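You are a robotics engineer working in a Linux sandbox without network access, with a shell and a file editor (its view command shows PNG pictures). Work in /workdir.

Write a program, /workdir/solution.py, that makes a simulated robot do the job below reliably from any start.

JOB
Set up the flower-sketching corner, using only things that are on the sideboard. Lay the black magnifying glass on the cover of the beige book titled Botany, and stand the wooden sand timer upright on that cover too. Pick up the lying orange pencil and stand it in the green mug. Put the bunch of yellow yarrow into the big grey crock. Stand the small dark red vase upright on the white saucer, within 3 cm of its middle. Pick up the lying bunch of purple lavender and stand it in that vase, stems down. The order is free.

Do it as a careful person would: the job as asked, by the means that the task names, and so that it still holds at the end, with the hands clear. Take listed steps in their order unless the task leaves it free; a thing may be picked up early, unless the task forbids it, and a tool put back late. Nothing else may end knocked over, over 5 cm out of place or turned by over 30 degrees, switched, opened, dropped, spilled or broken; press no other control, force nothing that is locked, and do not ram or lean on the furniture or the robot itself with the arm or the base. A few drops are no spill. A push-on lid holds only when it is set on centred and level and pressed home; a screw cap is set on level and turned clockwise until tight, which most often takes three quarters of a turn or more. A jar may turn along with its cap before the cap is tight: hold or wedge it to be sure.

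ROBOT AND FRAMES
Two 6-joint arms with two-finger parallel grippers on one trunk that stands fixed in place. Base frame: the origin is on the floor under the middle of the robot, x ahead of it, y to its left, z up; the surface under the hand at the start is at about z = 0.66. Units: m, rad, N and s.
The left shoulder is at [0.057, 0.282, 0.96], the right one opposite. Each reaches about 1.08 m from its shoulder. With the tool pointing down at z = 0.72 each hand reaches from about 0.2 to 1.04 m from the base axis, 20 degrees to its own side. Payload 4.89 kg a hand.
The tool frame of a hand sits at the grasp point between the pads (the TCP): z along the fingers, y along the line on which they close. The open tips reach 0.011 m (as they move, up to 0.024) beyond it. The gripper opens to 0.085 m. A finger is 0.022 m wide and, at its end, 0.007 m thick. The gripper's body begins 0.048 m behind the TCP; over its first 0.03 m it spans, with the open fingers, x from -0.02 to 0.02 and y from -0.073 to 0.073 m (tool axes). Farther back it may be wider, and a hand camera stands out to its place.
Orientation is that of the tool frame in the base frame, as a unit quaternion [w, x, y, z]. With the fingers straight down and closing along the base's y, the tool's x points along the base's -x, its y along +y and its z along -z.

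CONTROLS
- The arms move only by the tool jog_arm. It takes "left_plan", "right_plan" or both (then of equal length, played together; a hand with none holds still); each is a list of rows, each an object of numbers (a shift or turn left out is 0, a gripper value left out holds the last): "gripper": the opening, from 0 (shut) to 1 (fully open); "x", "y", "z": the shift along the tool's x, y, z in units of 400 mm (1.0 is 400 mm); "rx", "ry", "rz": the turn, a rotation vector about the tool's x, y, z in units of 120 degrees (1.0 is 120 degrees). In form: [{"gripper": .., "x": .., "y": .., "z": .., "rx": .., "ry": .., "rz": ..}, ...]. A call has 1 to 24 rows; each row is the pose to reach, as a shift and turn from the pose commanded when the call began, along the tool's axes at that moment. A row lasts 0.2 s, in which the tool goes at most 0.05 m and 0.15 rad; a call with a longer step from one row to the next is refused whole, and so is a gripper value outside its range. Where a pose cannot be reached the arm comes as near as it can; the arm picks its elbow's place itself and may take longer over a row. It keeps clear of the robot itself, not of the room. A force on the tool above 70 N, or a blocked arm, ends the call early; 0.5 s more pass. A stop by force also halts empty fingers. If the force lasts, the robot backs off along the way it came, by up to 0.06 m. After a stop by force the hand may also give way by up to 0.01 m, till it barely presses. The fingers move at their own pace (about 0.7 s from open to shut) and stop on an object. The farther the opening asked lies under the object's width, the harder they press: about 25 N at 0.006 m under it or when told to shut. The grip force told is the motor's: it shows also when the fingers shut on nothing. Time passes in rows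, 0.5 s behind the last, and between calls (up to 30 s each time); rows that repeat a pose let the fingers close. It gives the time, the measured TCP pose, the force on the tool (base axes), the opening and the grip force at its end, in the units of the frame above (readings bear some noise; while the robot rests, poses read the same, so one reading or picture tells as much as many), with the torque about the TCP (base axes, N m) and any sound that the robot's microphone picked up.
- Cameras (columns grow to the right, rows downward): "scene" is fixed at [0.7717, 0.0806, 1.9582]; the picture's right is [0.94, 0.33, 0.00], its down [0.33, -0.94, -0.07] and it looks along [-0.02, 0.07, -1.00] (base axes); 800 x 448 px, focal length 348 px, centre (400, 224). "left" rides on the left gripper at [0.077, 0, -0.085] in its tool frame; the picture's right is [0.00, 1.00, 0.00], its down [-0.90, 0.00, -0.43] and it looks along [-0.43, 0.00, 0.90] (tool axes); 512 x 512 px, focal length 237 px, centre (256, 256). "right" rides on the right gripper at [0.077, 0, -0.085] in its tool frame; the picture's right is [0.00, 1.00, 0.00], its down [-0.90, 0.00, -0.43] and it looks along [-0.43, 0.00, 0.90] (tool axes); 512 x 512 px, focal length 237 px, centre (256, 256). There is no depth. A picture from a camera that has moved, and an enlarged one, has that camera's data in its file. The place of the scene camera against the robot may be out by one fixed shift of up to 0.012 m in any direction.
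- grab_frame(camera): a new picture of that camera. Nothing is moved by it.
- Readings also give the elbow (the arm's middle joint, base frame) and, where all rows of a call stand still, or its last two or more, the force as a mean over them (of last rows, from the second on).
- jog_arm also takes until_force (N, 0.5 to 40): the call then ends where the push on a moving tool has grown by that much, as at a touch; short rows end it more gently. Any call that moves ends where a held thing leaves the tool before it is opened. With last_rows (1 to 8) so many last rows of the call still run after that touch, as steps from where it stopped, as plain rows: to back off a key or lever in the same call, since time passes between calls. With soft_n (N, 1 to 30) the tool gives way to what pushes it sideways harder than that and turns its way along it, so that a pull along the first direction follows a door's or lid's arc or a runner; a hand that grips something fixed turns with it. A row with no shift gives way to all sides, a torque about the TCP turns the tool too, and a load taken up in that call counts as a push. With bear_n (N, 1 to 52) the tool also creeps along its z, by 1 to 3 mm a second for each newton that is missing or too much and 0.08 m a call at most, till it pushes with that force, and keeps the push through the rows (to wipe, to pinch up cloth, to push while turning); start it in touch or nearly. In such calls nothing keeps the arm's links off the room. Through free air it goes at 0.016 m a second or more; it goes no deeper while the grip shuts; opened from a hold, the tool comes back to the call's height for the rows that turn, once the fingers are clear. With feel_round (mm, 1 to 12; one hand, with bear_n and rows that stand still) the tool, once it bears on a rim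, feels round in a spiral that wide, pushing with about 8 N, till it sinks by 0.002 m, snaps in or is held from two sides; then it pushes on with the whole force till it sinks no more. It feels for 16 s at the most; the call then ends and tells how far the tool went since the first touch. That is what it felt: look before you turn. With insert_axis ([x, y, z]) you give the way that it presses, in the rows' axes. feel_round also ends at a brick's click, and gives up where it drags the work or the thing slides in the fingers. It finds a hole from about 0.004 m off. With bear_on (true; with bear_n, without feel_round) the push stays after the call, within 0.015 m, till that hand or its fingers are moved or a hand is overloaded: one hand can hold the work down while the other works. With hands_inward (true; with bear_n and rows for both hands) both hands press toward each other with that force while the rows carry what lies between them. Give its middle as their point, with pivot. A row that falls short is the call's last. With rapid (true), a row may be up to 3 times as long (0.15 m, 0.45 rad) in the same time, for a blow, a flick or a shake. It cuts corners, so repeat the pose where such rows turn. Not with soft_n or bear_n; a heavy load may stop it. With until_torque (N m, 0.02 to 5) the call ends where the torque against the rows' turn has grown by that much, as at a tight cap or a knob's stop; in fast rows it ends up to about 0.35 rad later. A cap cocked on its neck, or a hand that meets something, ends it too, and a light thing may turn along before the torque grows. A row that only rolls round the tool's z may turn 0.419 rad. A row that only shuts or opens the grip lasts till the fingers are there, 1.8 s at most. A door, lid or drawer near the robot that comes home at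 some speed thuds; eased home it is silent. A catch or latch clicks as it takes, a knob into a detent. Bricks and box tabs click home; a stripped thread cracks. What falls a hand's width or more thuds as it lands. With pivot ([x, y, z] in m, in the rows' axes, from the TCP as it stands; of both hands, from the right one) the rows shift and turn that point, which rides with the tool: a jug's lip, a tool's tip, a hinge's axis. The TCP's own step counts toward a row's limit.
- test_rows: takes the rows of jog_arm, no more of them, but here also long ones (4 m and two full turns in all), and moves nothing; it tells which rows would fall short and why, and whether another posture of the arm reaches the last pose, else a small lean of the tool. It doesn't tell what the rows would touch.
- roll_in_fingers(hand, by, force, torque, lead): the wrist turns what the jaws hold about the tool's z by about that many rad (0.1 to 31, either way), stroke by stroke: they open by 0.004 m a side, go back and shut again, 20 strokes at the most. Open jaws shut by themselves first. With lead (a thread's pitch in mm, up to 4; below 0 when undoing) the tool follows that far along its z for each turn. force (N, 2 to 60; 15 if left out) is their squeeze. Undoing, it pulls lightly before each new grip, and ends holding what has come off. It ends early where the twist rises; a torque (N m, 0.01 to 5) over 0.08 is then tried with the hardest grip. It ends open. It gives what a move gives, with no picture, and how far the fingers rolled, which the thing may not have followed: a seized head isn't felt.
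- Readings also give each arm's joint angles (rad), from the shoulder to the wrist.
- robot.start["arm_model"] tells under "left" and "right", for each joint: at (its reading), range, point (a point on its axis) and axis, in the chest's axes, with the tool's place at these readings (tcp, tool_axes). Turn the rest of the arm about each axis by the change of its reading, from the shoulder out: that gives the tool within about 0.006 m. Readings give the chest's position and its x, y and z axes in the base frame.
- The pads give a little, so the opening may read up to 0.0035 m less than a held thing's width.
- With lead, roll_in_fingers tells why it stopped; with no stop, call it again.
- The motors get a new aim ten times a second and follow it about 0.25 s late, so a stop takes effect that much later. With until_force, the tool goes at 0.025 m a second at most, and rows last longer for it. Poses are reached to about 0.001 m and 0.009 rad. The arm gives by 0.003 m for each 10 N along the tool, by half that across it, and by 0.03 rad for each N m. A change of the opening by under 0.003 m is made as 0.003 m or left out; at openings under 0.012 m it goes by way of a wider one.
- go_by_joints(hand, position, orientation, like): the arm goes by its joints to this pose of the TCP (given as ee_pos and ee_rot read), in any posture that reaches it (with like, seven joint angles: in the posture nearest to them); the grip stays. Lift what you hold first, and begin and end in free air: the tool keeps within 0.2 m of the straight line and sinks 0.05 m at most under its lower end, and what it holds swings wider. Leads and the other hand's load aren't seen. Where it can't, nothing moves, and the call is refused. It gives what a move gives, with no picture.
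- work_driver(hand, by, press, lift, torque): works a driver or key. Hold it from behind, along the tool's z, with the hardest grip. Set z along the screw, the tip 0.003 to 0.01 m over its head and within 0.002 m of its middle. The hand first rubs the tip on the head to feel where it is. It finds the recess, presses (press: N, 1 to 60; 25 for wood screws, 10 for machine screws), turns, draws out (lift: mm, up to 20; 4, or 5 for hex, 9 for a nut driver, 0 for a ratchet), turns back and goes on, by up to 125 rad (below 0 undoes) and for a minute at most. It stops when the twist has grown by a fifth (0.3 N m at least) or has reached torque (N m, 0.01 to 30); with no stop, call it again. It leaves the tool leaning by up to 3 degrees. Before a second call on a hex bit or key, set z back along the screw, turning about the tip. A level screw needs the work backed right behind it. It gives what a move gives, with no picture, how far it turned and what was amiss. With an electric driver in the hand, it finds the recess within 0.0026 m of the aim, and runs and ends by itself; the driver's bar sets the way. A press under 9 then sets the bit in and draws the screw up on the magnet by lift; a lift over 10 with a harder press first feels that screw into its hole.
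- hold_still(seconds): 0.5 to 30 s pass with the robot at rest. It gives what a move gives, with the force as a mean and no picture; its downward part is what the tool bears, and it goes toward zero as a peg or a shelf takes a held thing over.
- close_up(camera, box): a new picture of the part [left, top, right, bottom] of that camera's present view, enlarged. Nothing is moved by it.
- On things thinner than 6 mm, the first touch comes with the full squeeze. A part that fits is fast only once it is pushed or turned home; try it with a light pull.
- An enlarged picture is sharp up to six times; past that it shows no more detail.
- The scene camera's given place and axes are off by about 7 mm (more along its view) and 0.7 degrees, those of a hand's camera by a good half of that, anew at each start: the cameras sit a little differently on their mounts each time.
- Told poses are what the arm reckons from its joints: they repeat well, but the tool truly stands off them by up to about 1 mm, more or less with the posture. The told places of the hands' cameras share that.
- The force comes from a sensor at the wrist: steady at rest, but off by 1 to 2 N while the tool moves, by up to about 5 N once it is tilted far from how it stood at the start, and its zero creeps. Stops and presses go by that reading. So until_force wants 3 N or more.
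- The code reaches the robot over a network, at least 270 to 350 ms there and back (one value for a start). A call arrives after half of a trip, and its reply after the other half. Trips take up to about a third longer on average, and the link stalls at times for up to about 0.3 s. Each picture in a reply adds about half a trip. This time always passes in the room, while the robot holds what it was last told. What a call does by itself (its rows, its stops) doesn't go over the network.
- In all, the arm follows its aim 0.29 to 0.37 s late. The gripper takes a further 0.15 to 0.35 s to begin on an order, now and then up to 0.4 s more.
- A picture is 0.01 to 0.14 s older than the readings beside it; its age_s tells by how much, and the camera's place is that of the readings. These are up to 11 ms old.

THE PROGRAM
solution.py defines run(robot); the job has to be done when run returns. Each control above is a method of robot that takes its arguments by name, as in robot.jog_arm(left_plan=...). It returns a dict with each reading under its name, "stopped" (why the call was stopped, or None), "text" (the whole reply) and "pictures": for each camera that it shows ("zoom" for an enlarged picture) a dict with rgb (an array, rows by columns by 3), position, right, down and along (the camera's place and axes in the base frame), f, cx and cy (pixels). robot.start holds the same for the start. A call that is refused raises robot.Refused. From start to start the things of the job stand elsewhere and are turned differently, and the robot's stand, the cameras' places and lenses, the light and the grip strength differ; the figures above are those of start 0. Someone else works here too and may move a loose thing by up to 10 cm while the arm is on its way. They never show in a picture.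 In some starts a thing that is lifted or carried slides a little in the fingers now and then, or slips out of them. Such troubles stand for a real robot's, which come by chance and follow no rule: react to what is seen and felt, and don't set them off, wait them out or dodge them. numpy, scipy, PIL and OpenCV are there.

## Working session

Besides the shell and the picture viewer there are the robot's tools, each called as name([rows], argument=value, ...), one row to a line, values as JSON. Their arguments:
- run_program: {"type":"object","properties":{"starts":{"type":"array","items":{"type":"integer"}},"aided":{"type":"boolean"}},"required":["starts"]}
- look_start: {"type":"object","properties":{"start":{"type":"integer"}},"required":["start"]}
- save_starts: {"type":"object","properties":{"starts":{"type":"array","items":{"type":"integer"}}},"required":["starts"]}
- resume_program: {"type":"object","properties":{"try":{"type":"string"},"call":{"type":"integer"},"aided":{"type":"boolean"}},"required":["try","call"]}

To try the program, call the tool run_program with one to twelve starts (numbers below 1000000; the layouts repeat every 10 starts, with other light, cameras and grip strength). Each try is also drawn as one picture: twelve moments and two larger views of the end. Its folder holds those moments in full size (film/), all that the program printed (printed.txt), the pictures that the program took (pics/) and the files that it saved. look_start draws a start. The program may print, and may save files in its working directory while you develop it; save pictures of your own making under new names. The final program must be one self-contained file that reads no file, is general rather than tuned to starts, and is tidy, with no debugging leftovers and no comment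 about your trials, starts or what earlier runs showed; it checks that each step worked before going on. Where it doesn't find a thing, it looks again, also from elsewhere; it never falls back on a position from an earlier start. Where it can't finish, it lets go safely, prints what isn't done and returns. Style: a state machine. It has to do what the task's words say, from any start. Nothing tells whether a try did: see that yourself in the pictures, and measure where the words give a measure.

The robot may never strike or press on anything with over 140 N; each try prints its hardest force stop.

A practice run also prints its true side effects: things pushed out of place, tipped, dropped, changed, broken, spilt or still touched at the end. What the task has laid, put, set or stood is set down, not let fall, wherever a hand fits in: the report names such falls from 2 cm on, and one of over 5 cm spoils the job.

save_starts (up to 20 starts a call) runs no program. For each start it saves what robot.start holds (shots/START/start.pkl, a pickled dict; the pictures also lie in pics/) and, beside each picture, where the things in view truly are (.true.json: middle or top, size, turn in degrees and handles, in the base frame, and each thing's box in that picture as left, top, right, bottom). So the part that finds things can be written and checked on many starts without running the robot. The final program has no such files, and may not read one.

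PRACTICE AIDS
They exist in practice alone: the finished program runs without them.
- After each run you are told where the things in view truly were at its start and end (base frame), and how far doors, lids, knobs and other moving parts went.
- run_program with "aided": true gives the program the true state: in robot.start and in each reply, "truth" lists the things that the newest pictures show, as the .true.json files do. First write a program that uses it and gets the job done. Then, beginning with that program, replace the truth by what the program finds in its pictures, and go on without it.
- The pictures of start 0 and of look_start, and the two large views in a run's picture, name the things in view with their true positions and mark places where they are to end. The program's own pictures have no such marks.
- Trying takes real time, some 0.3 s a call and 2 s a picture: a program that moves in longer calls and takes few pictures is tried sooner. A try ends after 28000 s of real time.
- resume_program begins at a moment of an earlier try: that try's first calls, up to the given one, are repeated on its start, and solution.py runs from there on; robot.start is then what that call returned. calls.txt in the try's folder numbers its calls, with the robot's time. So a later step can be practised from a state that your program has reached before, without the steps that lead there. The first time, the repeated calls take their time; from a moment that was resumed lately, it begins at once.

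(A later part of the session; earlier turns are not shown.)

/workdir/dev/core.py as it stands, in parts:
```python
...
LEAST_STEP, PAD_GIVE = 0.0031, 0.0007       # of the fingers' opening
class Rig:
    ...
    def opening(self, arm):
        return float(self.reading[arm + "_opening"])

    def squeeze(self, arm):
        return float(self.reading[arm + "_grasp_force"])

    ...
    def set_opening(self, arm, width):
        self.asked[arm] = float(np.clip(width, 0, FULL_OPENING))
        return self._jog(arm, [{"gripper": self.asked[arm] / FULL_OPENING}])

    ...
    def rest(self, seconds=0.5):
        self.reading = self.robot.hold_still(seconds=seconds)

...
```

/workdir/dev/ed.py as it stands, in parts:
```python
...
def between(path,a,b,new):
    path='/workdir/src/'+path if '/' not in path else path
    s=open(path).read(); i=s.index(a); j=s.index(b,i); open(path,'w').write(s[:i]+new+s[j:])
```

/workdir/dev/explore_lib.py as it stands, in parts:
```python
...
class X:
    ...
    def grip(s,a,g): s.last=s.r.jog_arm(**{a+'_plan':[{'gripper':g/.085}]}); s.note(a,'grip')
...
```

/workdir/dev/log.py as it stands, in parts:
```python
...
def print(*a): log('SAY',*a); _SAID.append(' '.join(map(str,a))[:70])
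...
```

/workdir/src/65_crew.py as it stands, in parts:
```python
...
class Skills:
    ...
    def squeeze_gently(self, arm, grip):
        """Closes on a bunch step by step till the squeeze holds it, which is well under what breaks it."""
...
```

run_program(starts=[50,54,61,62,68,52,67,63,44,45,46,57], aided=true)

```text
start 50: the program ran to its end; ended at 368 s after 198 calls; force stops 0; side effects: cut yarrow broken; picture: runs/077_start50/film.png
truly, at the start (base frame, m): magnifying glass middle [0.772, 0.004, 0.664], turned 54.0 degrees; botany book middle [0.773, -0.237, 0.696], turned -36.0 degrees; sand timer middle [0.727, 0.198, 0.7], turned 89.0 degrees; pencil middle [0.276, 0.162, 0.664], turned 45.0 degrees; yarrow bunch middle [0.435, 0.211, 0.678], turned -49.0 degrees; stoneware crock middle [0.969, -0.066, 0.779], turned 126.0 degrees; glazed vase middle [0.616, 0.067, 0.715], turned 80.0 degrees; saucer middle [0.489, -0.094, 0.669], turned -133.0 degrees; lavender bunch middle [0.525, 0.402, 0.671], turned 161.0 degrees
truly, at the end (base frame, m): magnifying glass middle [0.772, 0.004, 0.664], turned 54.0 degrees; botany book middle [0.773, -0.237, 0.696], turned -36.0 degrees; sand timer middle [0.727, 0.198, 0.7], turned 89.0 degrees; pencil middle [0.276, 0.162, 0.664], turned 45.0 degrees; mug top [0.371, 0.572, 0.667], turned -111.0 degrees; yarrow bunch middle [0.438, 0.208, 0.678], turned -48.0 degrees; stoneware crock middle [0.969, -0.066, 0.779], turned 126.0 degrees; glazed vase middle [0.616, 0.067, 0.715], turned 80.0 degrees; saucer middle [0.489, -0.094, 0.669], turned -133.0 degrees; lavender bunch middle [0.525, 0.402, 0.671], turned 161.0 degrees; mint bunch middle [0.264, 0.411, 0.67], turned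 127.0 degrees; mug middle [0.365, 0.555, 0.707], turned -111.0 degrees; middle sideboard door middle [0.232, 0.11, 0.399], turned to 0.0 degrees (shut 0.0, open 100.0)
truly, parts that move: middle sideboard door turns from 0 (shut) to 100 (open) degrees: 0 at the start, 0 to 0 on the way, 0 at the end

start 54: the program ran to its end; ended at 350 s after 187 calls; force stops 0; side effects: none; picture: runs/077_start54/film.png
truly, at the start (base frame, m): magnifying glass middle [0.525, -0.178, 0.664], turned 170.0 degrees; botany book middle [0.738, -0.272, 0.696], turned -36.0 degrees; sand timer middle [0.791, 0.07, 0.7], turned 2.0 degrees; pencil middle [0.241, 0.127, 0.664], turned 45.0 degrees; mug top [0.476, 0.414, 0.667], turned -138.0 degrees; yarrow bunch middle [0.4, 0.176, 0.678], turned -49.0 degrees; stoneware crock middle [0.867, -0.077, 0.779], turned -45.0 degrees; glazed vase middle [0.636, 0.108, 0.715], turned 106.0 degrees; saucer middle [0.541, 0.005, 0.669], turned -64.0 degrees; lavender bunch middle [0.518, 0.228, 0.671], turned -52.0 degrees
truly, at the end (base frame, m): magnifying glass middle [0.525, -0.178, 0.664], turned 170.0 degrees; botany book middle [0.738, -0.272, 0.696], turned -36.0 degrees; sand timer middle [0.791, 0.07, 0.7], turned 2.0 degrees; pencil middle [0.241, 0.127, 0.664], turned 45.0 degrees; mug top [0.476, 0.414, 0.667], turned -138.0 degrees; yarrow bunch middle [0.402, 0.174, 0.678], turned -49.0 degrees; stoneware crock middle [0.867, -0.077, 0.779], turned -45.0 degrees; glazed vase middle [0.636, 0.108, 0.715], turned 106.0 degrees; saucer middle [0.541, 0.005, 0.669], turned -64.0 degrees; lavender bunch middle [0.518, 0.228, 0.671], turned -52.0 degrees; mug middle [0.463, 0.402, 0.707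], turned -138.0 degrees; mint bunch middle [0.229, 0.376, 0.67], turned 127.0 degrees; middle sideboard door middle [0.197, 0.074, 0.399], turned to 0.0 degrees (shut 0.0, open 100.0)
truly, parts that move: middle sideboard door turns from 0 (shut) to 100 (open) degrees: 0 at the start, 0 to 0 on the way, 0 at the end

start 61: the program ran to its end; ended at 369 s after 200 calls; force stops 0; side effects: none; picture: runs/077_start61/film.png
truly, at the start (base frame, m): magnifying glass middle [0.595, -0.245, 0.664], turned 53.0 degrees; botany book middle [0.773, -0.308, 0.696], turned -36.0 degrees; sand timer middle [0.749, 0.071, 0.7], turned 141.0 degrees; pencil middle [0.276, 0.091, 0.664], turned 45.0 degrees; mug top [0.484, 0.394, 0.667], turned -175.0 degrees; yarrow bunch middle [0.435, 0.14, 0.678], turned -49.0 degrees; stoneware crock middle [0.902, -0.113, 0.779], turned -45.0 degrees; glazed vase middle [0.791, 0.004, 0.715], turned -107.0 degrees; saucer middle [0.504, -0.127, 0.669], turned 92.0 degrees; lavender bunch middle [0.6, 0.255, 0.671], turned 138.0 degrees; red vase top [0.791, 0.004, 0.665], turned -107.0 degrees
truly, at the end (base frame, m): magnifying glass middle [0.595, -0.245, 0.664], turned 53.0 degrees; botany book middle [0.773, -0.308, 0.696], turned -36.0 degrees; sand timer middle [0.749, 0.071, 0.7], turned 141.0 degrees; pencil middle [0.276, 0.091, 0.664], turned 45.0 degrees; mug top [0.484, 0.394, 0.667], turned -175.0 degrees; yarrow bunch middle [0.415, 0.084, 0.678], turned -59.0 degrees; stoneware crock middle [0.902, -0.113, 0.779], turned -45.0 degrees; glazed vase middle [0.791, 0.004, 0.715], turned -107.0 degrees; saucer middle [0.504, -0.127, 0.669], turned 92.0 degrees; lavender bunch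 middle [0.6, 0.255, 0.671], turned 138.0 degrees; red vase top [0.791, 0.004, 0.665], turned -107.0 degrees; mint bunch middle [0.264, 0.341, 0.67], turned 127.0 degrees; mug middle [0.467, 0.392, 0.707], turned -175.0 degrees; middle sideboard door middle [0.232, 0.039, 0.399], turned to 0.0 degrees (shut 0.0, open 100.0)
truly, parts that move: middle sideboard door turns from 0 (shut) to 100 (open) degrees: 0 at the start, 0 to 0 on the way, 0 at the end
grasp: the yarrow has been moved

start 62: the program ran to its end; ended at 338 s after 192 calls; force stops 0; side effects: cut yarrow broken; picture: runs/077_start62/film.png
truly, at the start (base frame, m): magnifying glass middle [0.609, -0.114, 0.664], turned 29.0 degrees; botany book middle [0.809, -0.272, 0.696], turned -36.0 degrees; sand timer middle [0.742, 0.152, 0.7], turned -59.0 degrees; pencil middle [0.312, 0.127, 0.664], turned 45.0 degrees; mug top [0.604, 0.357, 0.667], turned 152.0 degrees; yarrow bunch middle [0.47, 0.176, 0.678], turned -49.0 degrees; stoneware crock middle [0.989, -0.078, 0.779], turned 47.0 degrees; glazed vase middle [0.7, 0.021, 0.715], turned 92.0 degrees; saucer middle [0.545, -0.01, 0.669], turned -45.0 degrees; lavender bunch middle [0.582, 0.224, 0.671], turned -45.0 degrees; mug middle [0.588, 0.365, 0.707], turned 152.0 degrees
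truly, at the end (base frame, m): magnifying glass middle [0.609, -0.114, 0.664], turned 29.0 degrees; botany book middle [0.809, -0.272, 0.696], turned -36.0 degrees; sand timer middle [0.742, 0.152, 0.7], turned -59.0 degrees; pencil middle [0.312, 0.127, 0.664], turned 45.0 degrees; yarrow bunch middle [0.473, 0.171, 0.678], turned -48.0 degrees; stoneware crock middle [0.989, -0.078, 0.779], turned 47.0 degrees; glazed vase middle [0.7, 0.021, 0.715], turned 92.0 degrees; saucer middle [0.545, -0.01, 0.669], turned -45.0 degrees; lavender bunch middle [0.582, 0.224, 0.671], turned -45.0 degrees; mug middle [0.588, 0.365, 0.707], turned 152.0 degrees; mint bunch middle [0.3, 0.376, 0.67], turned 127.0 degrees

start 68: the program ran to its end; ended at 351 s after 186 calls; force stops 0; side effects: none; picture: runs/077_start68/film.png
truly, at the start (base frame, m): magnifying glass middle [0.691, -0.126, 0.664], turned 154.0 degrees; botany book middle [0.809, -0.272, 0.696], turned -36.0 degrees; sand timer middle [0.879, 0.053, 0.7], turned 141.0 degrees; pencil middle [0.312, 0.127, 0.664], turned 45.0 degrees; yarrow bunch middle [0.471, 0.176, 0.678], turned -49.0 degrees; stoneware crock middle [0.938, -0.077, 0.779], turned -45.0 degrees; glazed vase middle [0.788, 0.003, 0.715], turned 177.0 degrees; saucer middle [0.561, -0.022, 0.669], turned 129.0 degrees; lavender bunch middle [0.702, 0.225, 0.671], turned -25.0 degrees
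truly, at the end (base frame, m): magnifying glass middle [0.691, -0.126, 0.664], turned 154.0 degrees; botany book middle [0.809, -0.272, 0.696], turned -36.0 degrees; sand timer middle [0.879, 0.053, 0.7], turned 141.0 degrees; pencil middle [0.312, 0.127, 0.664], turned 45.0 degrees; mug top [0.443, 0.47, 0.667], turned 152.0 degrees; yarrow bunch middle [0.471, 0.174, 0.678], turned -48.0 degrees; stoneware crock middle [0.938, -0.077, 0.779], turned -45.0 degrees; glazed vase middle [0.788, 0.003, 0.715], turned 177.0 degrees; saucer middle [0.561, -0.022, 0.669], turned 129.0 degrees; lavender bunch middle [0.702, 0.225, 0.671], turned -25.0 degrees; mint bunch middle [0.3, 0.376, 0.67], turned 127.0 degrees; mug middle [0.427, 0.479, 0.707], turned 152.0 degrees; middle sideboard door middle [0.267, 0.074, 0.399], turned to 0.0 degrees (shut 0.0, open 100.0)
truly, parts that move: middle sideboard door turns from 0 (shut) to 100 (open) degrees: 0 at the start, 0 to 0 on the way, 0 at the end

start 52: the program ran to its end; ended at 396 s after 201 calls; force stops 0; side effects: none; picture: runs/077_start52/film.png
truly, at the start (base frame, m): magnifying glass middle [0.609, -0.114, 0.664], turned 29.0 degrees; botany book middle [0.809, -0.272, 0.696], turned -36.0 degrees; sand timer middle [0.742, 0.152, 0.7], turned -59.0 degrees; pencil middle [0.312, 0.127, 0.664], turned 45.0 degrees; mug top [0.604, 0.356, 0.667], turned 152.0 degrees; yarrow bunch middle [0.471, 0.176, 0.678], turned -49.0 degrees; stoneware crock middle [0.989, -0.078, 0.779], turned 47.0 degrees; glazed vase middle [0.7, 0.021, 0.715], turned 92.0 degrees; saucer middle [0.545, -0.01, 0.669], turned -45.0 degrees; lavender bunch middle [0.582, 0.224, 0.671], turned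 -45.0 degrees; red vase top [0.7, 0.021, 0.665], turned 92.0 degrees
truly, at the end (base frame, m): magnifying glass middle [0.609, -0.114, 0.664], turned 29.0 degrees; botany book middle [0.809, -0.272, 0.696], turned -36.0 degrees; sand timer middle [0.742, 0.152, 0.7], turned -59.0 degrees; pencil middle [0.312, 0.127, 0.664], turned 45.0 degrees; mug top [0.604, 0.356, 0.667], turned 152.0 degrees; yarrow bunch middle [0.394, 0.187, 0.678], turned -55.0 degrees; stoneware crock middle [0.989, -0.078, 0.779], turned 47.0 degrees; glazed vase middle [0.7, 0.021, 0.715], turned 92.0 degrees; saucer middle [0.545, -0.01, 0.669], turned -45.0 degrees; lavender bunch middle [0.582, 0.224, 0.671], turned -45.0 degrees; red vase top [0.7, 0.021, 0.665], turned 92.0 degrees; mint bunch middle [0.3, 0.376, 0.67], turned 127.0 degrees; mug middle [0.588, 0.365, 0.707], turned 152.0 degrees; middle sideboard door middle [0.267, 0.074, 0.399], turned to 0.0 degrees (shut 0.0, open 100.0)
truly, parts that move: middle sideboard door turns from 0 (shut) to 100 (open) degrees: 0 at the start, 0 to 0 on the way, 0 at the end
grasp: the yarrow has been moved

start 67: the program ran to its end; ended at 355 s after 193 calls; force stops 0; side effects: none; picture: runs/077_start67/film.png
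truly, at the start (base frame, m): magnifying glass middle [0.691, -0.131, 0.664], turned 42.0 degrees; botany book middle [0.809, -0.343, 0.696], turned -36.0 degrees; sand timer middle [0.569, -0.001, 0.7], turned 66.0 degrees; pencil middle [0.312, 0.056, 0.664], turned 45.0 degrees; mug top [0.429, 0.415, 0.667], turned -77.0 degrees; yarrow bunch middle [0.471, 0.105, 0.678], turned -49.0 degrees; stoneware crock middle [0.938, -0.148, 0.779], turned -45.0 degrees; glazed vase middle [0.747, 0.082, 0.715], turned -53.0 degrees; saucer middle [0.45, -0.109, 0.669], turned -65.0 degrees; lavender bunch middle [0.609, 0.2, 0.671], turned 125.0 degrees; red vase top [0.747, 0.082, 0.665], turned -53.0 degrees
truly, at the end (base frame, m): magnifying glass middle [0.691, -0.131, 0.664], turned 42.0 degrees; botany book middle [0.809, -0.343, 0.696], turned -36.0 degrees; sand timer middle [0.569, -0.001, 0.7], turned 66.0 degrees; pencil middle [0.312, 0.056, 0.664], turned 45.0 degrees; mug top [0.429, 0.415, 0.667], turned -77.0 degrees; yarrow bunch middle [0.47, 0.105, 0.678], turned -50.0 degrees; stoneware crock middle [0.938, -0.148, 0.779], turned -45.0 degrees; glazed vase middle [0.747, 0.082, 0.715], turned -53.0 degrees; saucer middle [0.45, -0.109, 0.669], turned -65.0 degrees; lavender bunch middle [0.609, 0.2, 0.671], turned 125.0 degrees; mint bunch middle [0.3, 0.305, 0.67], turned 127.0 degrees; mug middle [0.433, 0.398, 0.707], turned -77.0 degrees; middle sideboard door middle [0.267, 0.004, 0.399], turned to 0.0 degrees (shut 0.0, open 100.0)
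truly, parts that move: middle sideboard door turns from 0 (shut) to 100 (open) degrees: 0 at the start, 0 to 0 on the way, 0 at the end

start 63: the program ran to its end; ended at 367 s after 191 calls; force stops 0; side effects: none; picture: runs/077_start63/film.png
truly, at the start (base frame, m): magnifying glass middle [0.676, -0.169, 0.664], turned -132.0 degrees; botany book middle [0.809, -0.343, 0.696], turned -36.0 degrees; sand timer middle [0.652, -0.033, 0.7], turned -114.0 degrees; pencil middle [0.312, 0.056, 0.664], turned 45.0 degrees; mug top [0.452, 0.363, 0.667], turned 151.0 degrees; yarrow bunch middle [0.471, 0.105, 0.678], turned -49.0 degrees; stoneware crock middle [0.938, -0.148, 0.779], turned -45.0 degrees; glazed vase middle [0.779, 0.105, 0.715], turned 58.0 degrees; saucer middle [0.503, -0.156, 0.669], turned -63.0 degrees; lavender bunch middle [0.624, 0.198, 0.671], turned 127.0 degrees; red vase top [0.779, 0.105, 0.665], turned 58.0 degrees
truly, at the end (base frame, m): magnifying glass middle [0.676, -0.169, 0.664], turned -132.0 degrees; botany book middle [0.809, -0.343, 0.696], turned -36.0 degrees; sand timer middle [0.652, -0.033, 0.7], turned -114.0 degrees; pencil middle [0.312, 0.056, 0.664], turned 45.0 degrees; mug top [0.452, 0.363, 0.667], turned 151.0 degrees; yarrow bunch middle [0.48, 0.098, 0.678], turned -47.0 degrees; stoneware crock middle [0.938, -0.148, 0.779], turned -45.0 degrees; glazed vase middle [0.779, 0.105, 0.715], turned 58.0 degrees; saucer middle [0.503, -0.156, 0.669], turned -63.0 degrees; lavender bunch middle [0.624, 0.198, 0.671], turned 127.0 degrees; mug middle [0.436, 0.371, 0.707], turned 151.0 degrees; mint bunch middle [0.3, 0.305, 0.67], turned 127.0 degrees; middle sideboard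 door middle [0.267, 0.004, 0.399], turned to 0.0 degrees (shut 0.0, open 100.0)
truly, parts that move: middle sideboard door turns from 0 (shut) to 100 (open) degrees: 0 at the start, 0 to 0 on the way, 0 at the end

start 44: the program ran to its end; ended at 331 s after 187 calls; force stops 0; side effects: none; picture: runs/077_start44/film.png
truly, at the start (base frame, m): magnifying glass middle [0.525, -0.178, 0.664], turned 170.0 degrees; botany book middle [0.738, -0.272, 0.696], turned -36.0 degrees; sand timer middle [0.791, 0.07, 0.7], turned 2.0 degrees; pencil middle [0.241, 0.127, 0.664], turned 45.0 degrees; mug top [0.476, 0.414, 0.667], turned -138.0 degrees; yarrow bunch middle [0.4, 0.176, 0.678], turned -49.0 degrees; stoneware crock middle [0.867, -0.077, 0.779], turned -45.0 degrees; glazed vase middle [0.636, 0.108, 0.715], turned 106.0 degrees; saucer middle [0.541, 0.005, 0.669], turned -64.0 degrees; lavender bunch middle [0.518, 0.228, 0.671], turned -52.0 degrees
truly, at the end (base frame, m): magnifying glass middle [0.525, -0.178, 0.664], turned 170.0 degrees; botany book middle [0.738, -0.272, 0.696], turned -36.0 degrees; sand timer middle [0.791, 0.07, 0.7], turned 2.0 degrees; pencil middle [0.241, 0.127, 0.664], turned 45.0 degrees; mug top [0.476, 0.414, 0.667], turned -138.0 degrees; yarrow bunch middle [0.402, 0.173, 0.678], turned -50.0 degrees; stoneware crock middle [0.867, -0.077, 0.779], turned -45.0 degrees; glazed vase middle [0.636, 0.108, 0.715], turned 106.0 degrees; saucer middle [0.541, 0.005, 0.669], turned -64.0 degrees; lavender bunch middle [0.518, 0.228, 0.671], turned -52.0 degrees; mug middle [0.463, 0.402, 0.707], turned -138.0 degrees; mint bunch middle [0.229, 0.376, 0.67], turned 127.0 degrees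; middle sideboard door middle [0.197, 0.074, 0.399], turned to 0.0 degrees (shut 0.0, open 100.0)
truly, parts that move: middle sideboard door turns from 0 (shut) to 100 (open) degrees: 0 at the start, 0 to 0 on the way, 0 at the end

start 45: the program ran to its end; ended at 362 s after 193 calls; force stops 0; side effects: none; picture: runs/077_start45/film.png
truly, at the start (base frame, m): magnifying glass middle [0.42, -0.177, 0.664], turned -146.0 degrees; botany book middle [0.479, -0.415, 0.696], turned -81.0 degrees; sand timer middle [0.699, -0.134, 0.7], turned -176.0 degrees; pencil middle [0.41, 0.219, 0.664], turned 0.0 degrees; mug top [0.768, 0.438, 0.667], turned 170.0 degrees; yarrow bunch middle [0.557, 0.142, 0.678], turned -94.0 degrees; stoneware crock middle [0.708, -0.368, 0.779], turned -90.0 degrees; glazed vase middle [0.597, -0.21, 0.715], turned 13.0 degrees; saucer middle [0.575, -0.063, 0.669], turned 164.0 degrees; lavender bunch middle [0.764, 0.052, 0.671], turned 115.0 degrees; red vase top [0.597, -0.21, 0.665], turned 13.0 degrees
truly, at the end (base frame, m): magnifying glass middle [0.42, -0.177, 0.664], turned -146.0 degrees; botany book middle [0.479, -0.415, 0.696], turned -81.0 degrees; sand timer middle [0.699, -0.134, 0.7], turned -176.0 degrees; pencil middle [0.41, 0.219, 0.664], turned 0.0 degrees; yarrow bunch middle [0.557, 0.127, 0.678], turned -93.0 degrees; stoneware crock middle [0.708, -0.368, 0.779], turned -90.0 degrees; glazed vase middle [0.597, -0.21, 0.715], turned 13.0 degrees; saucer middle [0.575, -0.063, 0.669], turned 164.0 degrees; lavender bunch middle [0.764, 0.052, 0.671], turned 115.0 degrees; red vase top [0.597, -0.21, 0.665], turned 13.0 degrees; mint bunch middle [0.578, 0.404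, 0.67], turned 82.0 degrees; mug middle [0.75, 0.441, 0.707], turned 170.0 degrees; middle sideboard door middle [0.342, 0.213, 0.399], turned to 0.0 degrees (shut 0.0, open 100.0)
truly, parts that move: middle sideboard door turns from 0 (shut) to 100 (open) degrees: 0 at the start, 0 to 0 on the way, 0 at the end

start 46: the program ran to its end; ended at 384 s after 201 calls; force stops 0; side effects: none; picture: runs/077_start46/film.png
truly, at the start (base frame, m): magnifying glass middle [0.467, -0.169, 0.664], turned 126.0 degrees; botany book middle [0.738, -0.272, 0.696], turned -36.0 degrees; sand timer middle [0.68, 0.204, 0.7], turned 46.0 degrees; pencil middle [0.241, 0.127, 0.664], turned 45.0 degrees; mug top [0.36, 0.435, 0.667], turned 14.0 degrees; yarrow bunch middle [0.4, 0.176, 0.678], turned -49.0 degrees; stoneware crock middle [0.867, -0.077, 0.779], turned -45.0 degrees; glazed vase middle [0.733, 0.033, 0.715], turned -32.0 degrees; saucer middle [0.525, -0.052, 0.669], turned -142.0 degrees; lavender bunch middle [0.535, 0.198, 0.671], turned 139.0 degrees
truly, at the end (base frame, m): magnifying glass middle [0.467, -0.169, 0.664], turned 126.0 degrees; botany book middle [0.738, -0.272, 0.696], turned -36.0 degrees; sand timer middle [0.68, 0.204, 0.7], turned 46.0 degrees; pencil middle [0.241, 0.127, 0.664], turned 45.0 degrees; mug top [0.36, 0.435, 0.667], turned 14.0 degrees; yarrow bunch middle [0.402, 0.174, 0.678], turned -50.0 degrees; stoneware crock middle [0.867, -0.077, 0.779], turned -45.0 degrees; glazed vase middle [0.733, 0.033, 0.715], turned -32.0 degrees; saucer middle [0.525, -0.052, 0.669], turned -142.0 degrees; lavender bunch middle [0.535, 0.198, 0.671], turned 139.0 degrees; mug middle [0.377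, 0.439, 0.707], turned 14.0 degrees; mint bunch middle [0.229, 0.376, 0.67], turned 127.0 degrees; middle sideboard door middle [0.197, 0.074, 0.399], turned to 0.0 degrees (shut 0.0, open 100.0)
truly, parts that move: middle sideboard door turns from 0 (shut) to 100 (open) degrees: 0 at the start, 0 to 0 on the way, 0 at the end

start 57: the program ran to its end; ended at 343 s after 186 calls; force stops 0; side effects: none; picture: runs/077_start57/film.png
truly, at the start (base frame, m): magnifying glass middle [0.691, -0.131, 0.664], turned 42.0 degrees; botany book middle [0.809, -0.343, 0.696], turned -36.0 degrees; sand timer middle [0.569, -0.001, 0.7], turned 66.0 degrees; pencil middle [0.312, 0.056, 0.664], turned 45.0 degrees; mug top [0.429, 0.415, 0.667], turned -77.0 degrees; yarrow bunch middle [0.471, 0.105, 0.678], turned -49.0 degrees; stoneware crock middle [0.938, -0.148, 0.779], turned -45.0 degrees; glazed vase middle [0.747, 0.082, 0.715], turned -53.0 degrees; saucer middle [0.45, -0.11, 0.669], turned -65.0 degrees; lavender bunch middle [0.609, 0.2, 0.671], turned 125.0 degrees; red vase top [0.747, 0.082, 0.665], turned -53.0 degrees
truly, at the end (base frame, m): magnifying glass middle [0.691, -0.131, 0.664], turned 42.0 degrees; botany book middle [0.809, -0.343, 0.696], turned -36.0 degrees; sand timer middle [0.569, -0.001, 0.7], turned 66.0 degrees; pencil middle [0.312, 0.056, 0.664], turned 45.0 degrees; mug top [0.429, 0.415, 0.667], turned -77.0 degrees; yarrow bunch middle [0.47, 0.105, 0.678], turned -50.0 degrees; stoneware crock middle [0.938, -0.148, 0.779], turned -45.0 degrees; glazed vase middle [0.747, 0.082, 0.715], turned -53.0 degrees; saucer middle [0.45, -0.11, 0.669], turned -65.0 degrees; lavender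 bunch middle [0.609, 0.2, 0.671], turned 125.0 degrees; red vase top [0.747, 0.082, 0.665], turned -53.0 degrees; mint bunch middle [0.3, 0.305, 0.67], turned 127.0 degrees; mug middle [0.433, 0.398, 0.707], turned -77.0 degrees; middle sideboard door middle [0.267, 0.004, 0.399], turned to 0.0 degrees (shut 0.0, open 100.0)
truly, parts that move: middle sideboard door turns from 0 (shut) to 100 (open) degrees: 0 at the start, 0 to 0 on the way, 0 at the end
```

```bash
cd /workdir; cat > /tmp/b8.py <<'E'
import json,glob,sys,collections
for d in sorted(glob.glob(f'/workdir/runs/{sys.argv[1]}_*')):
    S,out=json.load(open(d+'/b.json'))
    print(d[-2:],'S',S,len(out),end=': ')
    last=None; dur=collections.defaultdict(list)
    for n,(m,o,c,r) in enumerate(out):
        w,f=r or c[1:3]
        dur[m].append(c[3])
        odd=(last and (last-w>0.55)) or f>13 or c[2]>13 or (o and abs(o[0]-o[1])>1.3) or (r and abs(r[0]-c[1])>0.7)
        if odd: print(f'[{n}{m} o={o and o[:2]} c={c[:4]} r={r} last={last}]',end=' ')
        last=w
    print('\n    ',{m:(min(v),sorted(v)[len(v)//2],max(v)) for m,v in dur.items()}, 'end',out[-1][2])
E
python3 /tmp/b8.py 077
```

```text
44 S 35.3 64: 
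     {'A': (1.4, 1.5, 2.3), 'C': (1.3, 1.5, 1.9), 'B': (1.7, 1.7, 1.8), 'D': (1.6, 1.7, 1.8)} end [10.1, 12.9, 5.4, 1.7, False]
45 S 30.1 64: [39D o=[14.9, 15.1] c=[9.9, 12.0, 9.6, 1.8] r=[11.7, 14.4] last=12.5] [40A o=[34.0, 34.3] c=[9.9, 11.7, 13.2, 2.5] r=[11.7, 13.4] last=11.7] [45C o=[14.2, 14.0] c=[9.2, 11.7, 13.1, 1.6] r=[11.7, 12.9] last=12.0] [48A o=[34.0, 34.1] c=[9.2, 11.2, 14.5, 2.5] r=[11.2, 14.4] last=11.7] [52A o=[34.0, 34.1] c=[9.2, 11.7, 13.4, 1.8] r=[11.7, 13.3] last=11.7] [56A o=[34.0, 34.1] c=[9.2, 11.2, 15.9, 2.4] r=[11.2, 14.9] last=11.7] [57C o=[14.2, 14.0] c=[9.2, 11.2, 13.4, 1.4] r=[11.2, 13.0] last=11.2] [62A o=[34.0, 34.1] c=[9.2, 11.2, 14.0, 1.6] r=[11.2, 13.6] last=11.7] 
     {'A': (1.5, 1.8, 2.5), 'C': (1.3, 1.4, 2.6), 'B': (1.8, 1.9, 1.9), 'D': (1.8, 1.9, 1.9)} end [9.2, 11.2, 12.7, 1.9, False]
46 S 27.6 64: [0A o=None c=[9.8, 12.8, 13.2, 2.6] r=[12.8, 13.7] last=None] [2B o=[34.0, 34.0] c=[9.8, 13.1, 13.4, 1.8] r=[13.1, 13.2] last=13.1] [3D o=[14.8, 14.8] c=[9.8, 12.8, 13.4, 1.9] r=[12.8, 12.9] last=13.1] [4A o=[34.0, 33.7] c=[9.8, 12.8, 14.2, 1.8] r=[12.8, 13.4] last=12.8] [6A o=[34.0, 34.0] c=[9.8, 12.8, 13.6, 2.0] r=[12.8, 13.4] last=13.1] [8A o=[34.0, 33.7] c=[9.8, 12.8, 12.9, 1.6] r=[12.8, 13.4] last=12.8] [10B o=[34.0, 33.7] c=[9.8, 12.8, 13.0, 1.8] r=[12.8, 13.5] last=12.8] [13C o=[14.8, 14.8] c=[9.8, 12.8, 13.3, 1.6] r=[12.8, 13.0] last=12.8] [15D o=[14.8, 14.8] c=[9.8, 12.8, 13.3, 1.8] r=[12.8, 12.8] last=12.8] [16A o=[34.0, 33.7] c=[9.8, 12.8, 13.3, 2.2] r=[12.8, 13.3] last=12.8] [18B o=[34.0, 33.7] c=[9.8, 12.8, 14.1, 1.8] r=[12.8, 13.5] last=13.1] [20A o=[34.0, 34.0] c=[9.8, 12.8, 13.2, 2.4] r=[12.8, 12.9] last=13.1] 
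     {'A': (1.6, 2.3, 2.6), 'C': (1.3, 1.6, 1.8), 'B': (1.8, 1.8, 1.9), 'D': (1.8, 1.8, 1.9)} end [9.8, 12.4, 12.1, 1.8, False]
50 S 36.1 64: [23D o=[15.1, 15.4] c=[10.1, 11.2, 32.6, 1.8] r=[10.9, 37.3] last=12.5] [24A o=[34.0, 33.9] c=[10.1, 10.2, 0.3, 1.8] r=[10.2, 0.3] last=10.9] [26B o=[34.0, 34.6] c=[8.2, 9.6, 18.6, 1.8] r=[9.6, 19.6] last=9.9] [27D o=[13.2, 13.1] c=[8.2, 9.6, 21.1, 1.8] r=[9.6, 20.9] last=9.6] [28A o=[34.0, 34.6] c=[8.2, 9.6, 20.4, 1.8] r=[9.6, 21.0] last=9.6] [29C o=[13.2, 13.1] c=[8.2, 9.6, 19.0, 1.8] r=[9.6, 18.7] last=9.6] [30A o=[34.0, 34.6] c=[8.2, 9.6, 19.1, 1.6] r=[9.6, 19.3] last=9.6] [31D o=[13.2, 13.1] c=[8.2, 9.6, 19.4, 1.9] r=[9.6, 19.4] last=9.6] [32A o=[34.0, 33.9] c=[8.2, 9.6, 20.9, 1.6] r=[9.6, 21.2] last=9.6] [34B o=[34.0, 34.6] c=[8.2, 9.6, 20.4, 1.8] r=[9.6, 20.6] last=9.9] [36A o=[34.0, 34.6] c=[8.2, 9.6, 20.8, 1.9] r=[9.6, 20.6] last=9.9] [40A o=[34.0, 33.9] c=[7.6, 9.6, 21.2, 1.8] r=[9.6, 21.0] last=9.9] [41C o=[12.6, 13.1] c=[7.6, 9.6, 20.3, 1.4] r=[9.6, 19.8] last=9.6] [42B o=[34.0, 33.9] c=[7.6, 9.6, 21.9, 1.8] r=[9.3, 22.5] last=9.6] [43D o=[12.6, 12.8] c=[7.6, 9.3, 20.9, 1.8] r=[9.3, 21.0] last=9.3] [44A o=[34.0, 33.9] c=[7.6, 9.3, 21.8, 1.8] r=[9.3, 21.5] last=9.3] [45C o=[12.6, 12.8] c=[7.6, 9.3, 22.6, 1.8] r=[9.3, 22.6] last=9.3] [47D o=[12.6, 12.8] c=[7.6, 9.3, 23.5, 1.8] r=[9.3, 23.0] last=9.6] 
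     {'A': (1.5, 1.6, 2.7), 'C': (1.3, 1.6, 2.5), 'B': (1.8, 1.8, 1.8), 'D': (1.8, 1.8, 2.0)} end [7.6, 9.6, 5.7, 1.8, False]
52 S 28.0 64: 
     {'A': (1.6, 1.8, 3.3), 'C': (1.4, 1.6, 1.9), 'B': (1.8, 1.9, 1.9), 'D': (1.7, 1.8, 1.9)} end [9.8, 12.4, 5.1, 1.8, False]
54 S 32.8 64: [7D o=[15.0, 15.1] c=[10.0, 12.7, 7.6, 2.0] r=[12.7, 7.9] last=13.3] [15D o=[15.0, 15.1] c=[10.0, 13.3, 8.1, 1.8] r=[12.7, 7.8] last=13.3] [18B o=[34.0, 34.1] c=[10.0, 12.7, 7.2, 1.9] r=[12.7, 8.0] last=13.3] 
     {'A': (1.5, 1.6, 2.5), 'C': (1.3, 1.5, 1.7), 'B': (1.7, 1.8, 1.9), 'D': (1.8, 1.8, 2.0)} end [10.0, 12.7, 9.3, 1.8, False]
57 S 24.2 64: [2B o=[34.0, 34.1] c=[9.6, 13.3, 9.1, 1.7] r=[12.7, 8.5] last=13.3] [6A o=[34.0, 34.1] c=[9.6, 12.7, 8.7, 2.1] r=None last=13.3] [11D o=[14.6, 14.8] c=[9.6, 12.7, 9.2, 1.7] r=[12.7, 9.3] last=13.3] [14A o=[34.0, 34.1] c=[9.6, 12.7, 9.3, 2.1] r=None last=13.3] [22A o=[34.0, 34.1] c=[9.6, 12.7, 8.3, 2.1] r=None last=13.3] [46A o=[34.0, 34.1] c=[9.6, 12.7, 8.7, 2.5] r=None last=13.3] [51D o=[14.6, 14.8] c=[9.6, 12.7, 9.5, 1.7] r=[12.7, 8.6] last=13.3] [55D o=[14.6, 14.8] c=[9.6, 12.7, 9.9, 1.7] r=[12.7, 9.4] last=13.3] [63D o=[14.6, 14.8] c=[9.6, 12.7, 8.6, 1.7] r=[12.7, 8.6] last=13.3] 
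     {'A': (1.5, 2.2, 2.5), 'C': (1.3, 1.5, 1.5), 'B': (1.7, 1.7, 1.7), 'D': (1.6, 1.7, 1.7)} end [9.6, 12.7, 8.6, 1.7, False]
61 S 34.0 64: 
     {'A': (1.5, 1.7, 2.3), 'C': (1.3, 1.4, 1.6), 'B': (1.7, 1.8, 1.8), 'D': (1.7, 1.8, 1.8)} end [10.1, 12.7, 8.7, 1.8, False]
62 S 32.6 64: [32A o=[34.0, 34.4] c=[10.0, 12.6, 14.8, 1.7] r=[20.0, 0.2] last=12.6] [33C o=[14.0, 14.4] c=[9.0, 11.5, 7.4, 1.3] r=None last=20.0] [34B o=[34.0, 34.4] c=[9.0, 11.5, 17.2, 1.7] r=[11.1, 15.3] last=11.5] [35D o=[14.0, 14.1] c=[9.0, 11.1, 13.3, 1.7] r=[11.1, 12.9] last=11.1] [38A o=[34.0, 33.7] c=[9.0, 11.1, 13.1, 1.7] r=[11.1, 13.1] last=11.5] [42B o=[34.0, 33.7] c=[9.0, 11.1, 13.4, 1.7] r=[11.1, 13.6] last=11.5] [47D o=[14.0, 13.7] c=[9.0, 11.1, 15.3, 1.7] r=[11.1, 14.4] last=11.5] [48A o=[34.0, 33.7] c=[9.0, 11.1, 14.1, 1.5] r=[11.1, 13.7] last=11.1] [50B o=[34.0, 34.0] c=[9.0, 11.1, 14.1, 1.7] r=[11.1, 13.6] last=11.1] [51D o=[14.0, 14.1] c=[9.0, 11.1, 13.6, 1.6] r=[11.1, 13.5] last=11.1] [59D o=[14.0, 13.7] c=[9.0, 11.1, 15.7, 1.7] r=[11.1, 16.2] last=11.5] [60A o=[34.0, 34.0] c=[9.0, 11.1, 14.0, 1.7] r=[11.1, 14.1] last=11.1] 
     {'A': (1.4, 1.7, 2.2), 'C': (1.3, 1.5, 1.9), 'B': (1.6, 1.7, 1.7), 'D': (1.6, 1.7, 1.7)} end [9.0, 11.5, 6.2, 1.6, False]
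63 S 25.1 64: [32A o=[34.0, 34.3] c=[9.7, 12.4, 19.7, 1.6] r=[12.4, 6.3] last=12.4] 
     {'A': (1.5, 1.8, 3.2), 'C': (1.3, 1.4, 2.3), 'B': (1.8, 1.9, 2.1), 'D': (1.8, 1.9, 1.9)} end [8.7, 11.6, 7.1, 1.9, False]
67 S 27.4 64: [15D o=[14.8, 15.1] c=[9.8, 13.2, 14.9, 1.7] r=[13.2, 13.7] last=13.2] [22A o=[34.0, 34.1] c=[9.8, 13.2, 13.5, 1.5] r=[13.2, 13.5] last=13.2] [24A o=[34.0, 34.1] c=[9.8, 13.2, 13.9, 1.5] r=[13.2, 13.3] last=13.2] 
     {'A': (1.5, 2.2, 2.5), 'C': (1.3, 1.5, 2.2), 'B': (1.7, 1.7, 1.8), 'D': (1.6, 1.7, 2.3)} end [9.8, 12.7, 10.8, 1.8, False]
68 S 30.3 64: 
     {'A': (1.5, 1.7, 3.2), 'C': (1.3, 1.6, 1.8), 'B': (1.7, 1.8, 1.8), 'D': (1.7, 1.8, 2.0)} end [9.9, 12.9, 7.6, 1.8, False]
```

```bash
cd /workdir; python3 - <<'E'
import json
for s,a,b in ((50,16,28),(62,26,37),(63,28,38),(46,0,14),(68,0,64),(52,0,64)):
    S,out=json.load(open(f'runs/077_start{s}/b.json'))
    print(s,S)
    if b<64:
        for n in range(a,b): m,o,c,r=out[n]; print('  ',n,m,o and o[:4],c[:4],r)
    else:
        for n in range(a,b):
            m,o,c,r=out[n]
            if c[3]>2.6 or (o and o[3]>2.5): print('  ',n,m,o and o[:4],c[:4],r, 'prev',out[n-1][2][1:3],'next',out[min(63,n+1)][2][1:3])
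import glob,numpy as np
for d in sorted(glob.glob('runs/077_*')):
    S,out=json.load(open(d+'/b.json'))
    print(d[-2:],S,out[0][2][0],' '.join(f"{m}{(r or c[1:3])[1]:.0f}" for m,o,c,r in out[:32]))
E
```

```text
50 36.1
   16 A [34.0, 33.9, 0.2, 1.7] [10.1, 12.8, 9.2, 1.6] None
   17 C [15.1, 14.7, 0.1, 1.8] [10.1, 12.8, 9.5, 1.6] None
   18 B [34.0, 33.9, 0.0, 1.8] [10.1, 12.8, 9.6, 1.8] [12.8, 9.1]
   19 D [15.1, 14.7, 0.0, 1.9] [10.1, 12.8, 12.3, 2.0] [12.5, 9.3]
   20 A [34.0, 34.6, 0.1, 1.7] [10.1, 12.5, 11.1, 1.6] None
   21 C [15.1, 15.4, 0.0, 1.8] [10.1, 12.2, 5.9, 2.5] None
   22 A [34.0, 33.9, 0.0, 1.8] [10.1, 12.5, 6.4, 1.6] None
   23 D [15.1, 15.4, 0.1, 1.8] [10.1, 11.2, 32.6, 1.8] [10.9, 37.3]
   24 A [34.0, 33.9, 0.0, 1.4] [10.1, 10.2, 0.3, 1.8] [10.2, 0.3]
   25 C [14.1, 14.4, 0.0, 1.9] [9.1, 9.9, 3.9, 1.6] [9.9, 3.5]
   26 B [34.0, 34.6, 0.0, 1.8] [8.2, 9.6, 18.6, 1.8] [9.6, 19.6]
   27 D [13.2, 13.1, 0.1, 1.8] [8.2, 9.6, 21.1, 1.8] [9.6, 20.9]
62 32.6
   26 B [34.0, 34.4, 0.0, 1.7] [10.0, 12.9, 9.0, 1.6] [12.6, 8.2]
   27 D [15.0, 14.4, 0.0, 1.7] [10.0, 12.6, 9.2, 1.7] [12.6, 9.1]
   28 A [34.0, 34.4, 0.0, 1.5] [10.0, 12.6, 10.5, 1.7] None
   29 C [15.0, 15.2, 0.0, 1.7] [10.0, 12.6, 10.6, 1.5] None
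   30 A [34.0, 34.4, 0.0, 1.5] [10.0, 12.6, 9.4, 1.6] None
   31 D [15.0, 15.5, 0.1, 1.7] [10.0, 12.6, 8.5, 1.7] [12.6, 9.4]
   32 A [34.0, 34.4, 0.0, 1.4] [10.0, 12.6, 14.8, 1.7] [20.0, 0.2]
   33 C [14.0, 14.4, 0.2, 1.1] [9.0, 11.5, 7.4, 1.3] None
   34 B [34.0, 34.4, 0.0, 1.6] [9.0, 11.5, 17.2, 1.7] [11.1, 15.3]
   35 D [14.0, 14.1, 0.1, 1.7] [9.0, 11.1, 13.3, 1.7] [11.1, 12.9]
   36 A [34.0, 34.0, 0.1, 1.7] [9.0, 11.5, 8.5, 1.7] None
63 25.1
   28 A [34.0, 34.3, 0.0, 1.6] [9.7, 12.4, 8.5, 1.6] None
   29 C [14.7, 14.3, 0.1, 1.9] [9.7, 12.4, 8.0, 1.6] None
   30 A [34.0, 34.3, 0.0, 1.6] [9.7, 12.4, 8.2, 1.5] None
   31 D [14.7, 14.3, 0.1, 2.1] [9.7, 12.4, 8.2, 1.9] [12.4, 8.1]
   32 A [34.0, 34.3, 0.0, 1.8] [9.7, 12.4, 19.7, 1.6] [12.4, 6.3]
   33 C [14.7, 14.3, 0.1, 1.9] [9.7, 12.4, 6.1, 2.3] None
   34 B [34.0, 34.3, 0.0, 1.9] [9.7, 11.9, 4.6, 1.8] [11.9, 6.5]
   35 D [14.7, 14.3, 0.0, 1.9] [9.7, 11.6, 5.0, 1.9] [11.9, 6.9]
   36 A [34.0, 34.0, 0.1, 1.6] [9.7, 12.4, 4.6, 1.6] None
   37 C [14.7, 14.3, 0.0, 1.9] [9.7, 11.9, 7.0, 1.3] None
46 27.6
   0 A None [9.8, 12.8, 13.2, 2.6] [12.8, 13.7]
   1 C [14.8, 14.8, 0.1, 1.9] [9.8, 13.1, 12.0, 1.5] None
   2 B [34.0, 34.0, 0.1, 1.9] [9.8, 13.1, 13.4, 1.8] [13.1, 13.2]
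   3 D [14.8, 14.8, 0.1, 1.9] [9.8, 12.8, 13.4, 1.9] [12.8, 12.9]
   4 A [34.0, 33.7, 0.1, 1.7] [9.8, 12.8, 14.2, 1.8] [12.8, 13.4]
   5 C [14.8, 14.8, 0.1, 1.9] [9.8, 13.1, 12.1, 1.7] [13.1, 12.0]
   6 A [34.0, 34.0, 0.1, 1.8] [9.8, 12.8, 13.6, 2.0] [12.8, 13.4]
   7 D [14.8, 14.8, 0.1, 1.9] [9.8, 12.8, 12.0, 1.8] [12.8, 11.9]
   8 A [34.0, 33.7, 0.1, 1.8] [9.8, 12.8, 12.9, 1.6] [12.8, 13.4]
   9 C [14.8, 14.8, 0.0, 1.9] [9.8, 12.8, 12.4, 1.6] [12.8, 11.7]
   10 B [34.0, 33.7, 0.1, 1.8] [9.8, 12.8, 13.0, 1.8] [12.8, 13.5]
   11 D [14.8, 14.8, 0.1, 1.8] [9.8, 12.8, 11.6, 1.9] [12.8, 11.5]
   12 A [34.0, 33.7, 0.0, 1.6] [9.8, 12.8, 12.3, 1.6] [12.8, 12.0]
   13 C [14.8, 14.8, 0.0, 1.8] [9.8, 12.8, 13.3, 1.6] [12.8, 13.0]
68 30.3
   0 A None [9.9, 12.9, 9.8, 3.2] None prev [12.9, 7.6] next [12.9, 8.9]
52 28.0
   0 A None [9.8, 13.2, 10.1, 3.3] None prev [12.4, 5.1] next [13.2, 9.6]
44 35.3 10.1 A7 C7 B9 D8 A8 C9 A8 D9 A8 C8 B8 D8 A9 C10 A10 D10 A10 C10 B9 D9 A6 C8 A9 D6 A7 C8 B6 D8 A9 C9 A9 D9
45 30.1 9.9 A11 C10 B9 D8 A9 C9 A8 D9 A9 C9 B9 D9 A10 C10 A10 D8 A10 C6 B7 D8 A6 C8 A8 D5 A8 C5 B7 D5 A8 C6 A8 D5
46 27.6 9.8 A14 C12 B13 D13 A13 C12 A13 D12 A13 C12 B14 D12 A12 C13 A11 D13 A13 C12 B14 D12 A13 C12 A12 D12 A11 C12 B11 D11 A11 C11 A12 D10
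50 36.1 10.1 A10 C10 B9 D8 A10 C10 A10 D10 A10 C10 B11 D9 A10 C10 A10 D9 A9 C10 B9 D9 A11 C6 A6 D37 A0 C4 B20 D21 A21 C19 A19 D19
52 28.0 9.8 A10 C10 B9 D9 A9 C10 A10 D9 A10 C8 B9 D9 A10 C9 A9 D9 A9 C10 B9 D9 A8 C10 A9 D8 A10 C8 B8 D10 A9 C8 A10 D8
54 32.8 10.0 A9 C9 B8 D8 A8 C9 A8 D8 A8 C8 B9 D8 A8 C8 A8 D8 A8 C8 B8 D7 A9 C9 A9 D9 A9 C9 B9 D9 A9 C8 A8 D8
57 24.2 9.6 A9 C10 B8 D8 A9 C9 A9 D8 A9 C9 B9 D9 A9 C10 A9 D9 A9 C9 B9 D9 A9 C9 A8 D9 A8 C9 B9 D9 A9 C9 A9 D8
61 34.0 10.1 A7 C8 B8 D8 A9 C9 A9 D9 A10 C10 B10 D10 A10 C10 A9 D9 A10 C9 B10 D8 A9 C9 A10 D10 A10 C9 B9 D9 A9 C9 A9 D9
62 32.6 10.0 A11 C11 B10 D12 A10 C9 A12 D10 A9 C12 B10 D12 A11 C9 A12 D10 A10 C9 B9 D8 A10 C9 A9 D8 A11 C10 B8 D9 A10 C11 A9 D9
63 25.1 9.7 A10 C10 B9 D9 A9 C10 A10 D10 A8 C10 B10 D7 A7 C10 A8 D7 A8 C8 B8 D7 A8 C8 A9 D8 A9 C8 B8 D8 A8 C8 A8 D8
67 27.4 9.8 A11 C10 B11 D10 A10 C11 A13 D10 A12 C10 B12 D12 A12 C11 A11 D14 A11 C12 B12 D10 A11 C11 A14 D13 A13 C11 B12 D11 A12 C10 A11 D11
68 30.3 9.9 A10 C9 B7 D7 A7 C7 A10 D8 A8 C7 B7 D7 A8 C8 A7 D6 A7 C8 B8 D7 A8 C8 A8 D7 A7 C7 B7 D7 A7 C8 A7 D7
```

```bash
cd /workdir; cat dev/ed.py; python3 - <<'E'
exec(open('dev/ed.py').read())
between('src/65_crew.py','    def squeeze_gently','    def close_on','''    def squeeze_gently(self, arm, grip):
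        """Closes on a bunch just so far that the squeeze holds it, which is well under what breaks it."""
        rig = self.rig
        stiffness = 1400 + 53 * rig.strength
        asked = grip.width - PAD_GIVE - grip.force / stiffness
        for _ in range(6):
            rig.set_opening(arm, asked)
            rig.rest()
            missing = grip.force - rig.squeeze(arm)
            if -7 < missing < 2.2:
                return
            if rig.squeeze(arm) > 1 or rig.opening(arm) < asked + LEAST_STEP:
                asked -= np.clip(missing / stiffness, -LEAST_STEP, LEAST_STEP)
            rig.set_opening(arm, asked + 3 * LEAST_STEP)

''')
E
sed -n '/def squeeze_gently/,/def holds/p' src/65_crew.py; cat /tmp/v4.py; python3 /tmp/v4.py; grep -n "HEADS_FROM_ABOVE" -A3 /tmp/src_before_single/40_find.py | head -40; sed -n '/^def find_heads/,/^def /p' /tmp/src_before_single/40_find.py
```

```text
def sub(path,a,b,n=1):
    path='/workdir/src/'+path if '/' not in path else path
    s=open(path).read(); assert s.count(a)>=1,(path,a); open(path,'w').write(s.replace(a,b) if n==0 else s.replace(a,b,n))
def between(path,a,b,new):
    path='/workdir/src/'+path if '/' not in path else path
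    s=open(path).read(); i=s.index(a); j=s.index(b,i); open(path,'w').write(s[:i]+new+s[j:])
    def squeeze_gently(self, arm, grip):
        """Closes on a bunch just so far that the squeeze holds it, which is well under what breaks it."""
        rig = self.rig
        stiffness = 1400 + 53 * rig.strength
        asked = grip.width - PAD_GIVE - grip.force / stiffness
        for _ in range(6):
            rig.set_opening(arm, asked)
            rig.rest()
            missing = grip.force - rig.squeeze(arm)
            if -7 < missing < 2.2:
                return
            if rig.squeeze(arm) > 1 or rig.opening(arm) < asked + LEAST_STEP:
                asked -= np.clip(missing / stiffness, -LEAST_STEP, LEAST_STEP)
            rig.set_opening(arm, asked + 3 * LEAST_STEP)

    def close_on(self, arm, grip):
        rig = self.rig
        if grip.gentle:
            self.squeeze_gently(arm, grip)
        else:
            rig.set_opening(arm, 0.0)
        if abs(rig.opening(arm) - grip.width) > (0.3 * grip.width if grip.gentle else 0.004) or rig.squeeze(arm) < 3:
            raise Setback("the fingers did not close on the thing as expected")

    def holds(self, arm):
exec(open('/workdir/dev/dv.py').read())
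ims=[]
for d in sorted(glob.glob('/workdir/runs/075_*')):
    run=d.split('/')[-1]; R=records(run)
    i=[k for k,r in enumerate(R) if r['state']=='set_down' and r['name']=='yarrow'][-3]; r=R[i]
    class Rb: start=r['reading']
    tool=Rig(Rb).pose(r['arm']); th=tool@Pose(*r['grasp']).inverse(); t=r['truth']['yarrow bunch']; C=Pose(*r['things']['crock'])
    h=unit(at_height(tool.R[:,2],0)); c=np.array(t['centre'])
    print(run[-2:],r['arm'],'az',round(np.degrees(azimuth(h))),'exp tilt',round(np.degrees(np.arccos(th.R[2,2]))),'true',t['tilt'],'centre in thing',(th.inverse().apply(c)*1000).round(),'depth',round((C.p[2]+.238-th.apply([0,0,.012])[2])*1000), 'end',((np.array(R[-1]['truth']['yarrow bunch']['centre'])-C.p)@np.column_stack([h,np.cross(UP,h),UP])*1000).round())
    for r in R[i+3:][::-1]:
        if r['camera']=='scene' and r['state']=='review' and r['picture']['f']>500:
            v=view_of(r); g=Grid(C.p,(.14,.14),.0008,h); rgb,gr=v.flat(g,C.p[2]+.24)
            if np.isfinite(gr).mean()>.8: ims.append(rgb); break
    else:
        for r in R[i+3:][::-1]:
          if r['camera']=='scene' and r['picture']['f']>500:
            v=view_of(r); g=Grid(C.p,(.14,.14),.0008,h); rgb,gr=v.flat(g,C.p[2]+.24)
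            if np.isfinite(gr).mean()>.9: ims.append(rgb); break
montage(ims,6,(300,300))
50 right az 30 exp tilt 82 true 83 centre in thing [103.  -2.  19.] depth 56 end [  8. -22. 101.]
52 right az 30 exp tilt 81 true 75 centre in thing [103.  -2.  14.] depth 53 end [-3. -0. 96.]
54 right az -45 exp tilt 81 true 81 centre in thing [104.  -2.  17.] depth 56 end [-4.  5. 99.]
60 left az -15 exp tilt 81 true 80 centre in thing [105.  -0.  16.] depth 53 end [18. -0. 96.]
61 right az -45 exp tilt 81 true 82 centre in thing [103.  -2.  18.] depth 55 end [-8.  9. 87.]
62 right az 30 exp tilt 82 true 76 centre in thing [106.  -2.  14.] depth 53 end [ 2. 10. 86.]
63 right az -29 exp tilt 81 true 82 centre in thing [104.  -2.  19.] depth 56 end [ 13. -12. 102.]
65 right az -90 exp tilt 81 true 74 centre in thing [104.  -2.  12.] depth 56 end [ 13.   2. 227.]
66 right az -45 exp tilt 81 true 78 centre in thing [104.  -1.  14.] depth 55 end [-5.  8. 87.]
67 right az -45 exp tilt 81 true 82 centre in thing [104.  -2.  18.] depth 55 end [ 44. -27. 163.]
68 right az -30 exp tilt 81 true 81 centre in thing [106.  -2.  16.] depth 55 end [ 1.  4. 96.]
69 right az -45 exp tilt 81 true 82 centre in thing [103.  -2.  18.] depth 56 end [  4. -14. 101.]
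193:HEADS_FROM_ABOVE = Looks([Cue(yellow, 0.0, bar(-0.017, 0.017, 0.053), 0.015)], 0.3, 0.072, period=180, step=0.003)
194-
195-
196-def looks_of(name, z):
--
346:    found = search(HEADS_FROM_ABOVE, [view], Grid(heads, (0.07, 0.07), 1), heads[2], within(heads, 0.07),
347-                   azimuth(expected.R[:, 2]), 0.0)
348:    return expected.shifted(found.pose.p - heads) if found.fit > HEADS_FROM_ABOVE.least and found.visible > 0.5 else None
349-
350-
351-def colour_area(feature, view, middle, radius, facing=UP):
def find_heads(view, expected):
    """Corrects the held yarrow's pose by a view of its heads from above. Returns it, or None."""
    heads = expected.apply(HEADS)
    found = search(HEADS_FROM_ABOVE, [view], Grid(heads, (0.07, 0.07), 1), heads[2], within(heads, 0.07),
                   azimuth(expected.R[:, 2]), 0.0)
    return expected.shifted(found.pose.p - heads) if found.fit > HEADS_FROM_ABOVE.least and found.visible > 0.5 else None


def colour_area(feature, view, middle, radius, facing=UP):
```

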